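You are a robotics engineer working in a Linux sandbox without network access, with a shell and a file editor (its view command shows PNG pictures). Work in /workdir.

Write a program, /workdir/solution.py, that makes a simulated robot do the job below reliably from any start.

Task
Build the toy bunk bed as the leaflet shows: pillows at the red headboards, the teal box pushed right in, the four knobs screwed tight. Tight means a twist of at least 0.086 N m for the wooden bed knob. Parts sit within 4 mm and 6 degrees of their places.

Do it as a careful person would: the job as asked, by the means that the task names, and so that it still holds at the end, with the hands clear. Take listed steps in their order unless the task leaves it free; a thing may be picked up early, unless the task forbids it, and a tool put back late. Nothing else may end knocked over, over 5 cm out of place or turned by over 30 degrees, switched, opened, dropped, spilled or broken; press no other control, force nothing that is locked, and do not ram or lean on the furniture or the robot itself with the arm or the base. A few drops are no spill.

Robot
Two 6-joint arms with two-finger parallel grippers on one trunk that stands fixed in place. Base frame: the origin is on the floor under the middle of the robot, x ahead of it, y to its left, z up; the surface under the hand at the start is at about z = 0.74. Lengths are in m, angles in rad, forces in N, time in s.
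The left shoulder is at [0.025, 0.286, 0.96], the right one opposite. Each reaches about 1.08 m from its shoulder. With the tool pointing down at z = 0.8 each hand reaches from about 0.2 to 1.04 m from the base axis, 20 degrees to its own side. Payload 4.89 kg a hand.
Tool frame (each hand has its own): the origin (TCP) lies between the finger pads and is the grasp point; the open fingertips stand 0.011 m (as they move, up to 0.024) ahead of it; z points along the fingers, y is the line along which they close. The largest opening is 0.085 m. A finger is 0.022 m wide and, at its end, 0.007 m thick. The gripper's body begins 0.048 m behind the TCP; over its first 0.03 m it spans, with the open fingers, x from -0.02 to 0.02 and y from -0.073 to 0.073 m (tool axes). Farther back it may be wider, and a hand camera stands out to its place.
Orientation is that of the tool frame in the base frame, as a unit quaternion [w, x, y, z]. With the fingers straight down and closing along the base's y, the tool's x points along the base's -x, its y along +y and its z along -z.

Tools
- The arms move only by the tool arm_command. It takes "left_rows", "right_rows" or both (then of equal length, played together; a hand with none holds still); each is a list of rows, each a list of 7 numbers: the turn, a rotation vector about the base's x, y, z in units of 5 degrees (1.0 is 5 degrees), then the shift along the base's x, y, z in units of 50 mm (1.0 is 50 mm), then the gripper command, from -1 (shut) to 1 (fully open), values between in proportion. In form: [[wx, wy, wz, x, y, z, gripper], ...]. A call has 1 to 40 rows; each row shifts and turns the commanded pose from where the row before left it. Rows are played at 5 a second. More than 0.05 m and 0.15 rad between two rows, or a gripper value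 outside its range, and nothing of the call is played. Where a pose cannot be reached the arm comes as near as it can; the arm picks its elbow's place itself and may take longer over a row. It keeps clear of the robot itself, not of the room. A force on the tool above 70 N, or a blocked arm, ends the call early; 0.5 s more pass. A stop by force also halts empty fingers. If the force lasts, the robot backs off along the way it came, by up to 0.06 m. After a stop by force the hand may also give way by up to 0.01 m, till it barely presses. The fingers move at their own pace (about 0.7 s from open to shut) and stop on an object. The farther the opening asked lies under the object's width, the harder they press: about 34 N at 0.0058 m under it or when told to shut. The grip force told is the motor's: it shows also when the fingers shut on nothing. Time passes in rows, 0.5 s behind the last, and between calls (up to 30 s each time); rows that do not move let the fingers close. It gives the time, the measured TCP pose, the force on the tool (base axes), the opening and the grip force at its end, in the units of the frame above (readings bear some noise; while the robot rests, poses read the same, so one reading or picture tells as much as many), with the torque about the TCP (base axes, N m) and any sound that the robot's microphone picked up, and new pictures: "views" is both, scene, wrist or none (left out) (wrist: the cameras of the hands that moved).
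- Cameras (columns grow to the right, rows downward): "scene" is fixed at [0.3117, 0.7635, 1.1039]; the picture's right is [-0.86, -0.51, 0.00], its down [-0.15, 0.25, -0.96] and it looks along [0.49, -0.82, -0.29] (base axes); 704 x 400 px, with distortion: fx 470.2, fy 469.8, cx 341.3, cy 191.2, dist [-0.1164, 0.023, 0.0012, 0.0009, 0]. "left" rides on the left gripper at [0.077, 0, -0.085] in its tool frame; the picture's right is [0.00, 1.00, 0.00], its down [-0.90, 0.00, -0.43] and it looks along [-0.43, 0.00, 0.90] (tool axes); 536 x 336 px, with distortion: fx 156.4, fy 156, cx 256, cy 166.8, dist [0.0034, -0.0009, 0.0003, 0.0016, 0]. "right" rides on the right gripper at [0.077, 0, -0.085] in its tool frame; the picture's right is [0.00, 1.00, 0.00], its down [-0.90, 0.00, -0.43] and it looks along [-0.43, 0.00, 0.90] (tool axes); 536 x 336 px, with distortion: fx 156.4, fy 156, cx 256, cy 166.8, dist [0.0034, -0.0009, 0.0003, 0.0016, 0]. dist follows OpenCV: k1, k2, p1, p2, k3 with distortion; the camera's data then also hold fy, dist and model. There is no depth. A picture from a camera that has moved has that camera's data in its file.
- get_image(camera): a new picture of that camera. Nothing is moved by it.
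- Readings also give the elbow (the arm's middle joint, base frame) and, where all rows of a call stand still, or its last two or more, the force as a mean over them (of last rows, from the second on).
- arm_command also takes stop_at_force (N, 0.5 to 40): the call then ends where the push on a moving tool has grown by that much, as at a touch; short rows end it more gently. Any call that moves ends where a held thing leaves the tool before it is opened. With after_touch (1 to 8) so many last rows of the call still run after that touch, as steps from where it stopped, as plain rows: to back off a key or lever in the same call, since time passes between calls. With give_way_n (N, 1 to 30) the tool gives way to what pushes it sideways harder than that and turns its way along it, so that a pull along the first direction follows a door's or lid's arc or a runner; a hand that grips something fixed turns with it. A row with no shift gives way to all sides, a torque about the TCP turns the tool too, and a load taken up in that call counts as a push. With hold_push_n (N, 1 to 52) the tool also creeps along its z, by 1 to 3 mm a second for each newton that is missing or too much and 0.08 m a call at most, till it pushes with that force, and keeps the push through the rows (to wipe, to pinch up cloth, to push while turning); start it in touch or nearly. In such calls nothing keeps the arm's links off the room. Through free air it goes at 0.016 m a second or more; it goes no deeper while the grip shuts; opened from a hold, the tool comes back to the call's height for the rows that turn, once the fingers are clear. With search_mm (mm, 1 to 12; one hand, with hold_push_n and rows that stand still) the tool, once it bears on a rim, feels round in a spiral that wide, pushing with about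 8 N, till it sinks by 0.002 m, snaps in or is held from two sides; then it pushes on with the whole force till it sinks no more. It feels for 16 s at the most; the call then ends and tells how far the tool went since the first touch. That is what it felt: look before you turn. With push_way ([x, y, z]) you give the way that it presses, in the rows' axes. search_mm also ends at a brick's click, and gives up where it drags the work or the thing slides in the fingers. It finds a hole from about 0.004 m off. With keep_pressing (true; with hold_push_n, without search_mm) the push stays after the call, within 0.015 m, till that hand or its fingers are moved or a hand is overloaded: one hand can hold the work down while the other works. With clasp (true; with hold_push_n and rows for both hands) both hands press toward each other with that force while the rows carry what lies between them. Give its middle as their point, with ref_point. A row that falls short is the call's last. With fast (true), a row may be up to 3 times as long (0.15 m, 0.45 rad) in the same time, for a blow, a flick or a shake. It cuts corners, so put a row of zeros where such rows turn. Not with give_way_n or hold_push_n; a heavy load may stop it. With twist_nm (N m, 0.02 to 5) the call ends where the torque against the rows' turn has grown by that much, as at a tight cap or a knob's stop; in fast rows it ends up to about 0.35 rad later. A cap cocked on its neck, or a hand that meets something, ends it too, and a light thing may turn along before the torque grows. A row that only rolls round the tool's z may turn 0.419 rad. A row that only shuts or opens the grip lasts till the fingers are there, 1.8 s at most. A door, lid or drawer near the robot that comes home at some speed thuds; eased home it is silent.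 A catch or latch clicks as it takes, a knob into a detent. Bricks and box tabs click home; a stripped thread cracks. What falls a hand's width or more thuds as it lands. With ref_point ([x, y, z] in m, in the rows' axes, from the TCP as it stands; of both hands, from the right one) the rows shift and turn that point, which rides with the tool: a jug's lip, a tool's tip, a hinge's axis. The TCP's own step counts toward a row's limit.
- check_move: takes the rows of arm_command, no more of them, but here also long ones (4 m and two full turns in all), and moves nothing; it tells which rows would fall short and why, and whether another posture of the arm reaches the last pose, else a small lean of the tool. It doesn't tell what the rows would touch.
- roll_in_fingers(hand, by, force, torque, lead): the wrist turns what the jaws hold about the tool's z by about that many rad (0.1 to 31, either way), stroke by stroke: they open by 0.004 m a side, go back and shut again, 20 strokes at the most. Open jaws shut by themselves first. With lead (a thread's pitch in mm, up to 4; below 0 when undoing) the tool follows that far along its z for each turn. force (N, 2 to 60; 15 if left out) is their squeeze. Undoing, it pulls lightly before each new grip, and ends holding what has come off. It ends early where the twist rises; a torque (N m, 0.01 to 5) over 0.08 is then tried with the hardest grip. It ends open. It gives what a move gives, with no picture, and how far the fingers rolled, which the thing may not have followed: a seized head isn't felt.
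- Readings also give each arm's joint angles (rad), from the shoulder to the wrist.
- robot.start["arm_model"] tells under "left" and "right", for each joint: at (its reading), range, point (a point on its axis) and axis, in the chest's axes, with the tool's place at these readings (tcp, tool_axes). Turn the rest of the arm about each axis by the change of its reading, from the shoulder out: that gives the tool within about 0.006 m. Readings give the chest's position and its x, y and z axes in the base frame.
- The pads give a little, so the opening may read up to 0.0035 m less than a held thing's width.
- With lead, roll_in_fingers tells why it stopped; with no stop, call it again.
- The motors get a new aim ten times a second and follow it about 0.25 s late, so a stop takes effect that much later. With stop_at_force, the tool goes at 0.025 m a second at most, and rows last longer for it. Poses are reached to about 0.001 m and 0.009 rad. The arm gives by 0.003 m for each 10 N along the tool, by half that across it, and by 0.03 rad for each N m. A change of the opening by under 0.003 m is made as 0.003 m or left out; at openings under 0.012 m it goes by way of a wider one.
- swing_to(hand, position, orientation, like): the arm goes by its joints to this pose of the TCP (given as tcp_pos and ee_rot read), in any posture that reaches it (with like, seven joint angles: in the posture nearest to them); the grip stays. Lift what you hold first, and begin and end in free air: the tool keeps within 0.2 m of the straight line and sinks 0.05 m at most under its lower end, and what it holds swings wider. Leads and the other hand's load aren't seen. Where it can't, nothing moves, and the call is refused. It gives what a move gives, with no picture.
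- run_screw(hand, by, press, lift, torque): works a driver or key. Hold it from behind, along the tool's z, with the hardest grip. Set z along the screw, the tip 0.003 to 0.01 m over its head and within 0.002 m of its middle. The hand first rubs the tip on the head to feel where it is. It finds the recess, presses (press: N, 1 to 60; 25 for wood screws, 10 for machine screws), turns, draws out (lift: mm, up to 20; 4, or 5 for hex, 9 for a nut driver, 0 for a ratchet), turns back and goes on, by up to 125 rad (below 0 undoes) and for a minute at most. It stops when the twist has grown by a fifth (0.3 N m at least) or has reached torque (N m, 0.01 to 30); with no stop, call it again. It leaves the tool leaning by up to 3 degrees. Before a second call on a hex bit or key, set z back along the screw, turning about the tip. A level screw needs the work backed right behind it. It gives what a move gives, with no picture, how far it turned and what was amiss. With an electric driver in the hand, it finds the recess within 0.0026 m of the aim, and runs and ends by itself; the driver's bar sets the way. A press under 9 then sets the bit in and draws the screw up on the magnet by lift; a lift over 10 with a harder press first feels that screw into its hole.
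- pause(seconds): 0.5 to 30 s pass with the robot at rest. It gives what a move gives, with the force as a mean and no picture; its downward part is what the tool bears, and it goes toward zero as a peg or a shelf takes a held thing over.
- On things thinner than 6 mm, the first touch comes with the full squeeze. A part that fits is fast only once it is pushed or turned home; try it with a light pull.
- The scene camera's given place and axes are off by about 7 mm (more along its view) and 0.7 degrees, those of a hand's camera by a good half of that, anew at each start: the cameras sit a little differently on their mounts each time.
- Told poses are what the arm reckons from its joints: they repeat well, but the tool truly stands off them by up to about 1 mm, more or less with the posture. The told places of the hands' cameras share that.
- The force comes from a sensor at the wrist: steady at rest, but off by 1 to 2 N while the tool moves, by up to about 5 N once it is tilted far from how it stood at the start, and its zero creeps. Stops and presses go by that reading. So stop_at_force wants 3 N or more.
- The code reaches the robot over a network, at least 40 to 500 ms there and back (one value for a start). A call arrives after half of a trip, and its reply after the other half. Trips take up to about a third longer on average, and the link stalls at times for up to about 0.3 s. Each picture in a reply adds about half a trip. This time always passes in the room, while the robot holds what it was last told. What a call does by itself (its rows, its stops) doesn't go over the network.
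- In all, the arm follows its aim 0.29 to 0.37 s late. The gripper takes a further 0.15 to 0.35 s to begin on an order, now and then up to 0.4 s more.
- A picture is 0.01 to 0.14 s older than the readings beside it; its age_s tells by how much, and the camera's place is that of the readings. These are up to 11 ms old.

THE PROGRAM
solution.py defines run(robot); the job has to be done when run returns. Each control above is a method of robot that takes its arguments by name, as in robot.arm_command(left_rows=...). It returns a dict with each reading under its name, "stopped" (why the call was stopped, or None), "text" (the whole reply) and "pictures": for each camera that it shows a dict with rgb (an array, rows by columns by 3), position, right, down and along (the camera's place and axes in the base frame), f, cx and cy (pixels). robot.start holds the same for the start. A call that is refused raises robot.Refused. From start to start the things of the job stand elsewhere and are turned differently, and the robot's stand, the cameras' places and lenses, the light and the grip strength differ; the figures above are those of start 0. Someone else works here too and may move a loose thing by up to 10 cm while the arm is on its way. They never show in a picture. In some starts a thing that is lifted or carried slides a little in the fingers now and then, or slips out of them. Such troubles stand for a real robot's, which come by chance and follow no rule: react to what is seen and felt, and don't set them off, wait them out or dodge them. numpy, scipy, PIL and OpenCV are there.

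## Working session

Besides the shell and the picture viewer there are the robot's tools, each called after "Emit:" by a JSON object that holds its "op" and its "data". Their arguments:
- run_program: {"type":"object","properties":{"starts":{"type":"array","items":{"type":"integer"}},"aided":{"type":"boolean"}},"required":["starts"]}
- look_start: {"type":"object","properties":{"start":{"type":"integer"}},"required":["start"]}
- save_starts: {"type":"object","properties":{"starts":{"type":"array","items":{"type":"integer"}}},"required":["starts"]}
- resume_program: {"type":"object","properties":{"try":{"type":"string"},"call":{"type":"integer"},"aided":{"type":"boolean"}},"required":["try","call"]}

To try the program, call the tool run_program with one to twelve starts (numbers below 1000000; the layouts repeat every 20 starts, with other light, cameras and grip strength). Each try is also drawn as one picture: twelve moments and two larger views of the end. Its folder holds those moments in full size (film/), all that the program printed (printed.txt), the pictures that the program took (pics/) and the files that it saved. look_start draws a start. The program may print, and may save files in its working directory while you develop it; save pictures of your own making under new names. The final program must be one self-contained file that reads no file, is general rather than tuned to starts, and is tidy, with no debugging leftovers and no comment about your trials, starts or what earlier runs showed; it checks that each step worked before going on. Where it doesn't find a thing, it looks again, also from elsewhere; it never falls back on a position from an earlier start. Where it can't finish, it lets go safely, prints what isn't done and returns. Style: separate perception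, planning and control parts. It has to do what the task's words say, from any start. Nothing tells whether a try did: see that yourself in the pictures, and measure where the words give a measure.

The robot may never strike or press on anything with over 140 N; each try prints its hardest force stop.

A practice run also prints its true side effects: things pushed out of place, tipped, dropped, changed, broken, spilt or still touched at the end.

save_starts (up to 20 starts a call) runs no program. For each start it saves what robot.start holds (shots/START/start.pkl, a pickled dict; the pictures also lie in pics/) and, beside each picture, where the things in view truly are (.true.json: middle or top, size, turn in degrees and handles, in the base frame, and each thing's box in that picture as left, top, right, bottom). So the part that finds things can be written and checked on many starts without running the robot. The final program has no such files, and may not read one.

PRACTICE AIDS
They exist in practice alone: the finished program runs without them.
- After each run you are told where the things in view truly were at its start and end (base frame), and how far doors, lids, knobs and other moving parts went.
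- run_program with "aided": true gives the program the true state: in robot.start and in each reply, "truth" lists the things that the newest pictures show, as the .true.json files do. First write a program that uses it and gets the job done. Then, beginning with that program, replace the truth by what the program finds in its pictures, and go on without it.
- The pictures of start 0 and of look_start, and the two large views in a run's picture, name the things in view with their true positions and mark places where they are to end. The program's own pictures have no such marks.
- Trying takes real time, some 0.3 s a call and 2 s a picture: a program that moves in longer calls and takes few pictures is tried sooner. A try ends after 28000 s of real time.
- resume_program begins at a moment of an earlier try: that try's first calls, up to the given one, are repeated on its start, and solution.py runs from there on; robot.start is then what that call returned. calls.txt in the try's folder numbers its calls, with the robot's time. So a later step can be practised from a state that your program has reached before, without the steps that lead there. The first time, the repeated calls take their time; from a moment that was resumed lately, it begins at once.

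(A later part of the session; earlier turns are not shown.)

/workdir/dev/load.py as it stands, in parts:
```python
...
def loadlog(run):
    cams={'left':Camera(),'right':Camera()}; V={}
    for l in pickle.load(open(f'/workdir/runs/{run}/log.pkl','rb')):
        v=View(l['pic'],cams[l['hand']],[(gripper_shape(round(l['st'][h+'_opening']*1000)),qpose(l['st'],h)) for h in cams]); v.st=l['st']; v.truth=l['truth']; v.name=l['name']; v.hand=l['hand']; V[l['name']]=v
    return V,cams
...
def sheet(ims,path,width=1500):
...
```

Emit:
{"op": "run_program", "data": {"starts": [20,21,22,23,24,25,26,27,28,29], "aided": true}}

```text
start 20: the program ran to its end; ended at 19 s after 20 calls; force stops 0; side effects: none; picture: runs/019_start20/film.png
truly, at the start (base frame, m): lower toy bunk middle [0.822, 0.069, 0.779], turned -175.0 degrees; upper toy bunk middle [0.888, 0.291, 0.765], turned -86.0 degrees; blue toy mattress middle [0.665, 0.322, 0.76], turned -90.0 degrees; yellow toy mattress middle [0.787, 0.285, 0.76], turned -86.0 degrees; toy bed post middle [0.935, -0.095, 0.81], turned -99.0 degrees; toy bed post middle [0.927, -0.143, 0.81], turned -99.0 degrees; toy bed post middle [0.92, -0.19, 0.81], turned -99.0 degrees; toy bed post middle [0.912, -0.237, 0.81], turned -99.0 degrees; long guard rail middle [0.855, -0.136, 0.775], turned -99.0 degrees; short guard rail middle [0.805, -0.103, 0.775], turned -99.0 degrees; toy ladder middle [0.845, -0.264, 0.83], turned -99.0 degrees; toy bed box middle [0.754, -0.237, 0.773], turned -99.0 degrees; wooden bed knob middle [0.692, -0.065, 0.782], turned -99.0 degrees; wooden bed knob middle [0.683, -0.124, 0.782], turned -99.0 degrees; wooden bed knob middle [0.674, -0.183, 0.782], turned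 -99.0 degrees; wooden bed knob middle [0.664, -0.243, 0.782], turned -99.0 degrees
truly, at the end (base frame, m): lower toy bunk middle [0.822, 0.069, 0.779], turned -175.0 degrees; upper toy bunk middle [0.888, 0.291, 0.765], turned -86.0 degrees; blue toy mattress middle [0.665, 0.322, 0.76], turned -90.0 degrees; yellow toy mattress middle [0.787, 0.285, 0.76], turned -86.0 degrees; toy bed post middle [0.935, -0.095, 0.81], turned -99.0 degrees; toy bed post middle [0.927, -0.143, 0.81], turned -99.0 degrees; toy bed post middle [0.92, -0.19, 0.81], turned -99.0 degrees; toy bed post middle [0.912, -0.237, 0.81], turned -99.0 degrees; long guard rail middle [0.855, -0.136, 0.775], turned -99.0 degrees; short guard rail middle [0.805, -0.103, 0.775], turned -99.0 degrees; toy ladder middle [0.845, -0.264, 0.83], turned -99.0 degrees; toy bed box middle [0.754, -0.237, 0.773], turned -99.0 degrees; wooden bed knob middle [0.692, -0.065, 0.782], turned -99.0 degrees; wooden bed knob middle [0.683, -0.124, 0.782], turned -99.0 degrees; wooden bed knob middle [0.674, -0.183, 0.782], turned -99.0 degrees; wooden bed knob middle [0.664, -0.243, 0.782], turned -99.0 degrees
    > right hand out of reach, approached as far as the arm can: row 10 (row 10: joint 3 at its end (1 is at the shoulder); short by 0.007 m and 0.14 rad)
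short left 0.010938921336219615
short right 0.017940457073330123
real 9777.801102399826 9797.256377458572

start 21: the program ran to its end; ended at 21 s after 20 calls; force stops 0; side effects: none; picture: runs/019_start21/film.png
truly, at the start (base frame, m): lower toy bunk middle [0.702, 0.007, 0.779], turned -72.0 degrees; upper toy bunk middle [0.735, 0.248, 0.765], turned -89.0 degrees; blue toy mattress middle [0.515, 0.146, 0.76], turned 103.0 degrees; yellow toy mattress middle [0.634, 0.246, 0.76], turned -89.0 degrees; toy bed post middle [0.777, -0.161, 0.81], turned -94.0 degrees; toy bed post middle [0.773, -0.209, 0.81], turned -94.0 degrees; toy bed post middle [0.769, -0.257, 0.81], turned -94.0 degrees; toy bed post middle [0.766, -0.305, 0.81], turned -94.0 degrees; long guard rail middle [0.701, -0.209, 0.775], turned -94.0 degrees; short guard rail middle [0.648, -0.179, 0.775], turned -94.0 degrees; toy ladder middle [0.701, -0.337, 0.83], turned -94.0 degrees; toy bed box middle [0.608, -0.317, 0.773], turned -94.0 degrees; wooden bed knob middle [0.533, -0.15, 0.782], turned -94.0 degrees; wooden bed knob middle [0.528, -0.21, 0.782], turned -94.0 degrees; wooden bed knob middle [0.524, -0.27, 0.782], turned -94.0 degrees; wooden bed knob middle [0.519, -0.33, 0.782], turned -94.0 degrees
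truly, at the end (base frame, m): lower toy bunk middle [0.702, 0.007, 0.779], turned -72.0 degrees; upper toy bunk middle [0.735, 0.248, 0.765], turned -89.0 degrees; blue toy mattress middle [0.515, 0.146, 0.76], turned 103.0 degrees; yellow toy mattress middle [0.634, 0.246, 0.76], turned -89.0 degrees; toy bed post middle [0.777, -0.161, 0.81], turned -94.0 degrees; toy bed post middle [0.773, -0.209, 0.81], turned -94.0 degrees; toy bed post middle [0.769, -0.257, 0.81], turned -94.0 degrees; toy bed post middle [0.766, -0.305, 0.81], turned -94.0 degrees; long guard rail middle [0.701, -0.209, 0.775], turned -94.0 degrees; short guard rail middle [0.648, -0.179, 0.775], turned -94.0 degrees; toy ladder middle [0.701, -0.337, 0.83], turned -94.0 degrees; toy bed box middle [0.608, -0.317, 0.773], turned -94.0 degrees; wooden bed knob middle [0.533, -0.15, 0.782], turned -94.0 degrees; wooden bed knob middle [0.528, -0.21, 0.782], turned -94.0 degrees; wooden bed knob middle [0.524, -0.27, 0.782], turned -94.0 degrees; wooden bed knob middle [0.519, -0.33, 0.782], turned -94.0 degrees
real 9758.101873397827 9780.93600845337

start 22: the program ran to its end; ended at 29 s after 20 calls; force stops 0; side effects: none; picture: runs/019_start22/film.png
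truly, at the start (base frame, m): lower toy bunk middle [0.638, 0.042, 0.779], turned -5.0 degrees; upper toy bunk middle [0.693, 0.295, 0.765], turned -90.0 degrees; blue toy mattress middle [0.442, 0.305, 0.759], turned 135.0 degrees; yellow toy mattress middle [0.592, 0.295, 0.76], turned -90.0 degrees; toy bed post middle [0.734, -0.096, 0.81], turned -92.0 degrees; toy bed post middle [0.732, -0.144, 0.81], turned -92.0 degrees; toy bed post middle [0.73, -0.192, 0.81], turned -92.0 degrees; toy bed post middle [0.728, -0.24, 0.81], turned -92.0 degrees; long guard rail middle [0.66, -0.146, 0.775], turned -92.0 degrees; short guard rail middle [0.606, -0.119, 0.775], turned -92.0 degrees; toy ladder middle [0.665, -0.274, 0.83], turned -92.0 degrees; toy bed box middle [0.571, -0.257, 0.773], turned -92.0 degrees; wooden bed knob middle [0.49, -0.094, 0.782], turned -92.0 degrees; wooden bed knob middle [0.488, -0.154, 0.782], turned -92.0 degrees; wooden bed knob middle [0.485, -0.214, 0.782], turned -92.0 degrees; wooden bed knob middle [0.483, -0.274, 0.782], turned -92.0 degrees
truly, at the end (base frame, m): lower toy bunk middle [0.638, 0.042, 0.779], turned -5.0 degrees; upper toy bunk middle [0.693, 0.295, 0.765], turned -90.0 degrees; blue toy mattress middle [0.442, 0.305, 0.759], turned 135.0 degrees; yellow toy mattress middle [0.592, 0.295, 0.76], turned -90.0 degrees; toy bed post middle [0.734, -0.096, 0.81], turned -92.0 degrees; toy bed post middle [0.732, -0.144, 0.81], turned -92.0 degrees; toy bed post middle [0.73, -0.192, 0.81], turned -92.0 degrees; toy bed post middle [0.728, -0.24, 0.81], turned -92.0 degrees; long guard rail middle [0.66, -0.146, 0.775], turned -92.0 degrees; short guard rail middle [0.606, -0.119, 0.775], turned -92.0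 degrees; toy ladder middle [0.665, -0.274, 0.83], turned -92.0 degrees; toy bed box middle [0.571, -0.257, 0.773], turned -92.0 degrees; wooden bed knob middle [0.49, -0.094, 0.782], turned -92.0 degrees; wooden bed knob middle [0.488, -0.154, 0.782], turned -92.0 degrees; wooden bed knob middle [0.485, -0.214, 0.782], turned -92.0 degrees; wooden bed knob middle [0.483, -0.274, 0.782], turned -92.0 degrees
real 9779.354171037674 9805.644830703735

start 23: the program ran to its end; ended at 24 s after 20 calls; force stops 0; side effects: none; picture: runs/019_start23/film.png
truly, at the start (base frame, m): lower toy bunk middle [0.819, 0.048, 0.779], turned 119.0 degrees; upper toy bunk middle [0.84, 0.314, 0.765], turned -85.0 degrees; blue toy mattress middle [0.598, 0.236, 0.759], turned 163.0 degrees; yellow toy mattress middle [0.739, 0.306, 0.76], turned -85.0 degrees; toy bed post middle [0.876, -0.116, 0.81], turned -85.0 degrees; toy bed post middle [0.88, -0.164, 0.81], turned -85.0 degrees; toy bed post middle [0.885, -0.212, 0.81], turned -85.0 degrees; toy bed post middle [0.889, -0.26, 0.81], turned -85.0 degrees; long guard rail middle [0.809, -0.176, 0.775], turned -85.0 degrees; short guard rail middle [0.752, -0.156, 0.775], turned -85.0 degrees; toy ladder middle [0.831, -0.302, 0.83], turned -85.0 degrees; toy bed box middle [0.736, -0.298, 0.773], turned -85.0 degrees; wooden bed knob middle [0.634, -0.147, 0.782], turned -85.0 degrees; wooden bed knob middle [0.639, -0.207, 0.782], turned -85.0 degrees; wooden bed knob middle [0.645, -0.266, 0.782], turned -85.0 degrees; wooden bed knob middle [0.65, -0.326, 0.782], turned -85.0 degrees
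truly, at the end (base frame, m): lower toy bunk middle [0.819, 0.048, 0.779], turned 119.0 degrees; upper toy bunk middle [0.84, 0.314, 0.765], turned -85.0 degrees; blue toy mattress middle [0.598, 0.236, 0.759], turned 163.0 degrees; yellow toy mattress middle [0.739, 0.306, 0.76], turned -85.0 degrees; toy bed post middle [0.876, -0.116, 0.81], turned -85.0 degrees; toy bed post middle [0.88, -0.164, 0.81], turned -85.0 degrees; toy bed post middle [0.885, -0.212, 0.81], turned -85.0 degrees; toy bed post middle [0.889, -0.26, 0.81], turned -85.0 degrees; long guard rail middle [0.809, -0.176, 0.775], turned -85.0 degrees; short guard rail middle [0.752, -0.156, 0.775], turned -85.0 degrees; toy ladder middle [0.831, -0.302, 0.83], turned -85.0 degrees; toy bed box middle [0.736, -0.298, 0.773], turned -85.0 degrees; wooden bed knob middle [0.634, -0.147, 0.782], turned -85.0 degrees; wooden bed knob middle [0.639, -0.207, 0.782], turned -85.0 degrees; wooden bed knob middle [0.645, -0.266, 0.782], turned -85.0 degrees; wooden bed knob middle [0.65, -0.326, 0.782], turned -85.0 degrees
    > right hand out of reach, approached as far as the arm can: row 10 (row 10: joint 3 at its end (1 is at the shoulder); short by 0.004 m and 0.07 rad)
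short left 0.011611632098891206
short right 0.014413188405068493
real 9734.56067943573 9759.378264665604

start 24: the program ran to its end; ended at 23 s after 20 calls; force stops 0; side effects: none; picture: runs/019_start24/film.png
truly, at the start (base frame, m): lower toy bunk middle [0.759, 0.041, 0.779], turned -15.0 degrees; upper toy bunk middle [0.781, 0.284, 0.765], turned -85.0 degrees; blue toy mattress middle [0.549, 0.331, 0.76], turned 103.0 degrees; yellow toy mattress middle [0.68, 0.275, 0.76], turned -85.0 degrees; toy bed post middle [0.836, -0.123, 0.81], turned -94.0 degrees; toy bed post middle [0.832, -0.171, 0.81], turned -94.0 degrees; toy bed post middle [0.829, -0.219, 0.81], turned -94.0 degrees; toy bed post middle [0.825, -0.267, 0.81], turned -94.0 degrees; long guard rail middle [0.76, -0.171, 0.775], turned -94.0 degrees; short guard rail middle [0.707, -0.142, 0.775], turned -94.0 degrees; toy ladder middle [0.761, -0.299, 0.83], turned -94.0 degrees; toy bed box middle [0.668, -0.279, 0.773], turned -94.0 degrees; wooden bed knob middle [0.592, -0.114, 0.782], turned -94.0 degrees; wooden bed knob middle [0.588, -0.173, 0.782], turned -94.0 degrees; wooden bed knob middle [0.583, -0.233, 0.782], turned -94.0 degrees; wooden bed knob middle [0.579, -0.293, 0.782], turned -94.0 degrees
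truly, at the end (base frame, m): lower toy bunk middle [0.759, 0.041, 0.779], turned -15.0 degrees; upper toy bunk middle [0.781, 0.284, 0.765], turned -85.0 degrees; blue toy mattress middle [0.549, 0.331, 0.76], turned 103.0 degrees; yellow toy mattress middle [0.68, 0.275, 0.76], turned -85.0 degrees; toy bed post middle [0.836, -0.123, 0.81], turned -94.0 degrees; toy bed post middle [0.832, -0.171, 0.81], turned -94.0 degrees; toy bed post middle [0.829, -0.219, 0.81], turned -94.0 degrees; toy bed post middle [0.825, -0.267, 0.81], turned -94.0 degrees; long guard rail middle [0.76, -0.171, 0.775], turned -94.0 degrees; short guard rail middle [0.707, -0.142, 0.775], turned -94.0 degrees; toy ladder middle [0.761, -0.299, 0.83], turned -94.0 degrees; toy bed box middle [0.668, -0.279, 0.773], turned -94.0 degrees; wooden bed knob middle [0.592, -0.114, 0.782], turned -94.0 degrees; wooden bed knob middle [0.588, -0.173, 0.782], turned -94.0 degrees; wooden bed knob middle [0.583, -0.233, 0.782], turned -94.0 degrees; wooden bed knob middle [0.579, -0.293, 0.782], turned -94.0 degrees
    > right hand out of reach, approached as far as the arm can: row 11 (row 11: joint 3 at its end (1 is at the shoulder); short by 0.005 m and 0.105 rad)
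short left 0.005500909015789917
short right 0.013009611831257666
real 9734.749792575836 9758.929945707321

start 25: the program ran to its end; ended at 27 s after 20 calls; force stops 0; side effects: none; picture: runs/019_start25/film.png
truly, at the start (base frame, m): lower toy bunk middle [0.62, 0.158, 0.779], turned -174.0 degrees; upper toy bunk middle [0.683, 0.373, 0.765], turned -90.0 degrees; blue toy mattress middle [0.457, 0.417, 0.76], turned -62.0 degrees; yellow toy mattress middle [0.582, 0.373, 0.76], turned -90.0 degrees; toy bed post middle [0.729, -0.061, 0.81], turned -104.0 degrees; toy bed post middle [0.717, -0.107, 0.81], turned -104.0 degrees; toy bed post middle [0.705, -0.154, 0.81], turned -104.0 degrees; toy bed post middle [0.693, -0.2, 0.81], turned -104.0 degrees; long guard rail middle [0.646, -0.094, 0.775], turned -104.0 degrees; short guard rail middle [0.599, -0.057, 0.775], turned -104.0 degrees; toy ladder middle [0.624, -0.221, 0.83], turned -104.0 degrees; toy bed box middle [0.536, -0.185, 0.773], turned -104.0 degrees; wooden bed knob middle [0.49, -0.009, 0.782], turned -104.0 degrees; wooden bed knob middle [0.475, -0.067, 0.782], turned -104.0 degrees; wooden bed knob middle [0.461, -0.125, 0.782], turned -104.0 degrees; wooden bed knob middle [0.446, -0.183, 0.782], turned -104.0 degrees
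truly, at the end (base frame, m): lower toy bunk middle [0.62, 0.158, 0.779], turned -174.0 degrees; upper toy bunk middle [0.683, 0.373, 0.765], turned -90.0 degrees; blue toy mattress middle [0.457, 0.417, 0.76], turned -62.0 degrees; yellow toy mattress middle [0.582, 0.373, 0.76], turned -90.0 degrees; toy bed post middle [0.729, -0.061, 0.81], turned -104.0 degrees; toy bed post middle [0.717, -0.107, 0.81], turned -104.0 degrees; toy bed post middle [0.705, -0.154, 0.81], turned -104.0 degrees; toy bed post middle [0.693, -0.2, 0.81], turned -104.0 degrees; long guard rail middle [0.646, -0.094, 0.775], turned -104.0 degrees; short guard rail middle [0.599, -0.057, 0.775], turned -104.0 degrees; toy ladder middle [0.624, -0.221, 0.83], turned -104.0 degrees; toy bed box middle [0.536, -0.185, 0.773], turned -104.0 degrees; wooden bed knob middle [0.49, -0.009, 0.782], turned -104.0 degrees; wooden bed knob middle [0.475, -0.067, 0.782], turned -104.0 degrees; wooden bed knob middle [0.461, -0.125, 0.782], turned -104.0 degrees; wooden bed knob middle [0.446, -0.183, 0.782], turned -104.0 degrees
real 9757.06406879425 9783.885675668716

start 26: the program ran to its end; ended at 24 s after 20 calls; force stops 0; side effects: none; picture: runs/019_start26/film.png
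truly, at the start (base frame, m): lower toy bunk middle [0.728, 0.073, 0.779], turned -166.0 degrees; upper toy bunk middle [0.832, 0.325, 0.765], turned -89.0 degrees; blue toy mattress middle [0.603, 0.383, 0.76], turned -88.0 degrees; yellow toy mattress middle [0.731, 0.323, 0.76], turned -89.0 degrees; toy bed post middle [0.881, -0.077, 0.81], turned -89.0 degrees; toy bed post middle [0.882, -0.125, 0.81], turned -89.0 degrees; toy bed post middle [0.883, -0.173, 0.81], turned -89.0 degrees; toy bed post middle [0.883, -0.221, 0.81], turned -89.0 degrees; long guard rail middle [0.81, -0.13, 0.775], turned -89.0 degrees; short guard rail middle [0.755, -0.106, 0.775], turned -89.0 degrees; toy ladder middle [0.822, -0.258, 0.83], turned -89.0 degrees; toy bed box middle [0.727, -0.246, 0.773], turned -89.0 degrees; wooden bed knob middle [0.637, -0.088, 0.782], turned -89.0 degrees; wooden bed knob middle [0.638, -0.148, 0.782], turned -89.0 degrees; wooden bed knob middle [0.639, -0.208, 0.782], turned -89.0 degrees; wooden bed knob middle [0.64, -0.268, 0.782], turned -89.0 degrees
truly, at the end (base frame, m): lower toy bunk middle [0.728, 0.073, 0.779], turned -166.0 degrees; upper toy bunk middle [0.832, 0.325, 0.765], turned -89.0 degrees; blue toy mattress middle [0.603, 0.383, 0.76], turned -88.0 degrees; yellow toy mattress middle [0.731, 0.323, 0.76], turned -89.0 degrees; toy bed post middle [0.881, -0.077, 0.81], turned -89.0 degrees; toy bed post middle [0.882, -0.125, 0.81], turned -89.0 degrees; toy bed post middle [0.883, -0.173, 0.81], turned -89.0 degrees; toy bed post middle [0.883, -0.221, 0.81], turned -89.0 degrees; long guard rail middle [0.81, -0.13, 0.775], turned -89.0 degrees; short guard rail middle [0.755, -0.106, 0.775], turned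 -89.0 degrees; toy ladder middle [0.822, -0.258, 0.83], turned -89.0 degrees; toy bed box middle [0.727, -0.246, 0.773], turned -89.0 degrees; wooden bed knob middle [0.637, -0.088, 0.782], turned -89.0 degrees; wooden bed knob middle [0.638, -0.148, 0.782], turned -89.0 degrees; wooden bed knob middle [0.639, -0.208, 0.782], turned -89.0 degrees; wooden bed knob middle [0.64, -0.268, 0.782], turned -89.0 degrees
    > right hand out of reach, approached as far as the arm can: row 12 (row 12: joint 3 at its end (1 is at the shoulder); short by 0.004 m and 0.07 rad)
short left 0.008723531395025786
real 9734.479012966156 9759.558500528336

start 27: the program ran to its end; ended at 30 s after 20 calls; force stops 0; side effects: none; picture: runs/019_start27/film.png
truly, at the start (base frame, m): lower toy bunk middle [0.562, 0.006, 0.779], turned -30.0 degrees; upper toy bunk middle [0.69, 0.241, 0.765], turned -91.0 degrees; blue toy mattress middle [0.45, 0.294, 0.76], turned -51.0 degrees; yellow toy mattress middle [0.589, 0.242, 0.76], turned -91.0 degrees; toy bed post middle [0.713, -0.144, 0.81], turned -86.0 degrees; toy bed post middle [0.716, -0.192, 0.81], turned -86.0 degrees; toy bed post middle [0.719, -0.24, 0.81], turned -86.0 degrees; toy bed post middle [0.722, -0.287, 0.81], turned -86.0 degrees; long guard rail middle [0.645, -0.201, 0.775], turned -86.0 degrees; short guard rail middle [0.588, -0.18, 0.775], turned -86.0 degrees; toy ladder middle [0.663, -0.328, 0.83], turned -86.0 degrees; toy bed box middle [0.568, -0.321, 0.773], turned -86.0 degrees; wooden bed knob middle [0.47, -0.167, 0.782], turned -86.0 degrees; wooden bed knob middle [0.474, -0.227, 0.782], turned -86.0 degrees; wooden bed knob middle [0.478, -0.287, 0.782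], turned -86.0 degrees; wooden bed knob middle [0.481, -0.347, 0.782], turned -86.0 degrees
truly, at the end (base frame, m): lower toy bunk middle [0.562, 0.006, 0.779], turned -30.0 degrees; upper toy bunk middle [0.69, 0.241, 0.765], turned -91.0 degrees; blue toy mattress middle [0.45, 0.294, 0.76], turned -51.0 degrees; yellow toy mattress middle [0.589, 0.242, 0.76], turned -91.0 degrees; toy bed post middle [0.713, -0.144, 0.81], turned -86.0 degrees; toy bed post middle [0.716, -0.192, 0.81], turned -86.0 degrees; toy bed post middle [0.719, -0.24, 0.81], turned -86.0 degrees; toy bed post middle [0.722, -0.287, 0.81], turned -86.0 degrees; long guard rail middle [0.645, -0.201, 0.775], turned -86.0 degrees; short guard rail middle [0.588, -0.18, 0.775], turned -86.0 degrees; toy ladder middle [0.663, -0.328, 0.83], turned -86.0 degrees; toy bed box middle [0.568, -0.321, 0.773], turned -86.0 degrees; wooden bed knob middle [0.47, -0.167, 0.782], turned -86.0 degrees; wooden bed knob middle [0.474, -0.227, 0.782], turned -86.0 degrees; wooden bed knob middle [0.478, -0.287, 0.782], turned -86.0 degrees; wooden bed knob middle [0.481, -0.347, 0.782], turned -86.0 degrees
real 9758.750242233276 9787.55867934227

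start 28: the program ran to its end; ended at 25 s after 20 calls; force stops 0; side effects: none; picture: runs/019_start28/film.png
truly, at the start (base frame, m): lower toy bunk middle [0.575, -0.025, 0.779], turned -62.0 degrees; upper toy bunk middle [0.679, 0.27, 0.765], turned -83.0 degrees; blue toy mattress middle [0.444, 0.167, 0.759], turned 150.0 degrees; yellow toy mattress middle [0.579, 0.258, 0.76], turned -83.0 degrees; toy bed post middle [0.712, -0.178, 0.81], turned -87.0 degrees; toy bed post middle [0.714, -0.226, 0.81], turned -87.0 degrees; toy bed post middle [0.716, -0.274, 0.81], turned -87.0 degrees; toy bed post middle [0.719, -0.322, 0.81], turned -87.0 degrees; long guard rail middle [0.643, -0.234, 0.775], turned -87.0 degrees; short guard rail middle [0.586, -0.212, 0.775], turned -87.0 degrees; toy ladder middle [0.659, -0.362, 0.83], turned -87.0 degrees; toy bed box middle [0.564, -0.353, 0.773], turned -87.0 degrees; wooden bed knob middle [0.469, -0.198, 0.782], turned -87.0 degrees; wooden bed knob middle [0.471, -0.257, 0.782], turned -87.0 degrees; wooden bed knob middle [0.474, -0.317, 0.782], turned -87.0 degrees; wooden bed knob middle [0.477, -0.377, 0.782], turned -87.0 degrees
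truly, at the end (base frame, m): lower toy bunk middle [0.575, -0.025, 0.779], turned -62.0 degrees; upper toy bunk middle [0.679, 0.27, 0.765], turned -83.0 degrees; blue toy mattress middle [0.444, 0.167, 0.759], turned 150.0 degrees; yellow toy mattress middle [0.579, 0.258, 0.76], turned -83.0 degrees; toy bed post middle [0.712, -0.178, 0.81], turned -87.0 degrees; toy bed post middle [0.714, -0.226, 0.81], turned -87.0 degrees; toy bed post middle [0.716, -0.274, 0.81], turned -87.0 degrees; toy bed post middle [0.719, -0.322, 0.81], turned -87.0 degrees; long guard rail middle [0.643, -0.234, 0.775], turned -87.0 degrees; short guard rail middle [0.586, -0.212, 0.775], turned -87.0 degrees; toy ladder middle [0.659, -0.362, 0.83], turned -87.0 degrees; toy bed box middle [0.564, -0.353, 0.773], turned -87.0 degrees; wooden bed knob middle [0.469, -0.198, 0.782], turned -87.0 degrees; wooden bed knob middle [0.471, -0.257, 0.782], turned -87.0 degrees; wooden bed knob middle [0.474, -0.317, 0.782], turned -87.0 degrees; wooden bed knob middle [0.477, -0.377, 0.782], turned -87.0 degrees
real 9734.447713851929 9760.852679014206

start 29: the program ran to its end; ended at 22 s after 20 calls; force stops 0; side effects: none; picture: runs/019_start29/film.png
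truly, at the start (base frame, m): lower toy bunk middle [0.611, 0.094, 0.779], turned -173.0 degrees; upper toy bunk middle [0.731, 0.356, 0.765], turned -88.0 degrees; blue toy mattress middle [0.515, 0.303, 0.76], turned 63.0 degrees; yellow toy mattress middle [0.63, 0.353, 0.76], turned -88.0 degrees; toy bed post middle [0.771, -0.047, 0.81], turned -96.0 degrees; toy bed post middle [0.767, -0.095, 0.81], turned -96.0 degrees; toy bed post middle [0.762, -0.142, 0.81], turned -96.0 degrees; toy bed post middle [0.757, -0.19, 0.81], turned -96.0 degrees; long guard rail middle [0.695, -0.092, 0.775], turned -96.0 degrees; short guard rail middle [0.642, -0.062, 0.775], turned -96.0 degrees; toy ladder middle [0.692, -0.221, 0.83], turned -96.0 degrees; toy bed box middle [0.599, -0.198, 0.773], turned -96.0 degrees; wooden bed knob middle [0.528, -0.03, 0.782], turned -96.0 degrees; wooden bed knob middle [0.522, -0.09, 0.782], turned -96.0 degrees; wooden bed knob middle [0.516, -0.15, 0.782], turned -96.0 degrees; wooden bed knob middle [0.51, -0.209, 0.782], turned -96.0 degrees
truly, at the end (base frame, m): lower toy bunk middle [0.611, 0.094, 0.779], turned -173.0 degrees; upper toy bunk middle [0.731, 0.356, 0.765], turned -88.0 degrees; blue toy mattress middle [0.515, 0.303, 0.76], turned 63.0 degrees; yellow toy mattress middle [0.63, 0.353, 0.76], turned -88.0 degrees; toy bed post middle [0.771, -0.047, 0.81], turned -96.0 degrees; toy bed post middle [0.767, -0.095, 0.81], turned -96.0 degrees; toy bed post middle [0.762, -0.142, 0.81], turned -96.0 degrees; toy bed post middle [0.757, -0.19, 0.81], turned -96.0 degrees; long guard rail middle [0.695, -0.092, 0.775], turned -96.0 degrees; short guard rail middle [0.642, -0.062, 0.775], turned -96.0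 degrees; toy ladder middle [0.692, -0.221, 0.83], turned -96.0 degrees; toy bed box middle [0.599, -0.198, 0.773], turned -96.0 degrees; wooden bed knob middle [0.528, -0.03, 0.782], turned -96.0 degrees; wooden bed knob middle [0.522, -0.09, 0.782], turned -96.0 degrees; wooden bed knob middle [0.516, -0.15, 0.782], turned -96.0 degrees; wooden bed knob middle [0.51, -0.209, 0.782], turned -96.0 degrees
real 9757.669816732407 9780.14957857132
```

```bash
cd /workdir; tail -n 3 runs/0*_start2?/printed.txt | cut -c1-200
```

```text
==> runs/019_start20/printed.txt <==
short left 0.010938921336219615
short right 0.017940457073330123
real 9777.801102399826 9797.256377458572

==> runs/019_start21/printed.txt <==
real 9758.101873397827 9780.93600845337

==> runs/019_start22/printed.txt <==
real 9779.354171037674 9805.644830703735

==> runs/019_start23/printed.txt <==
short left 0.011611632098891206
short right 0.014413188405068493
real 9734.56067943573 9759.378264665604

==> runs/019_start24/printed.txt <==
short left 0.005500909015789917
short right 0.013009611831257666
real 9734.749792575836 9758.929945707321

==> runs/019_start25/printed.txt <==
real 9757.06406879425 9783.885675668716

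==> runs/019_start26/printed.txt <==
    > right hand out of reach, approached as far as the arm can: row 12 (row 12: joint 3 at its end (1 is at the shoulder); short by 0.004 m and 0.07 rad)
short left 0.008723531395025786
real 9734.479012966156 9759.558500528336

==> runs/019_start27/printed.txt <==
real 9758.750242233276 9787.55867934227

==> runs/019_start28/printed.txt <==
real 9734.447713851929 9760.852679014206

==> runs/019_start29/printed.txt <==
real 9757.669816732407 9780.14957857132
```

```bash
cd /workdir && cat > /tmp/s.py <<'E'
exec(open('/workdir/dev/load.py').read())
ims=[]
for n in range(20,30):
    V,c=loadlog(f'019_start{n}'); V=list(V.values())
    for k in ((4,7) if n%2 else (6,5)): ims.append(V[k].rgb[:270,50:470,::-1].astype(np.uint8))
sheet(ims,'/workdir/v/a.png',1700)
E
python3 /tmp/s.py
```

```text
(no output)
```

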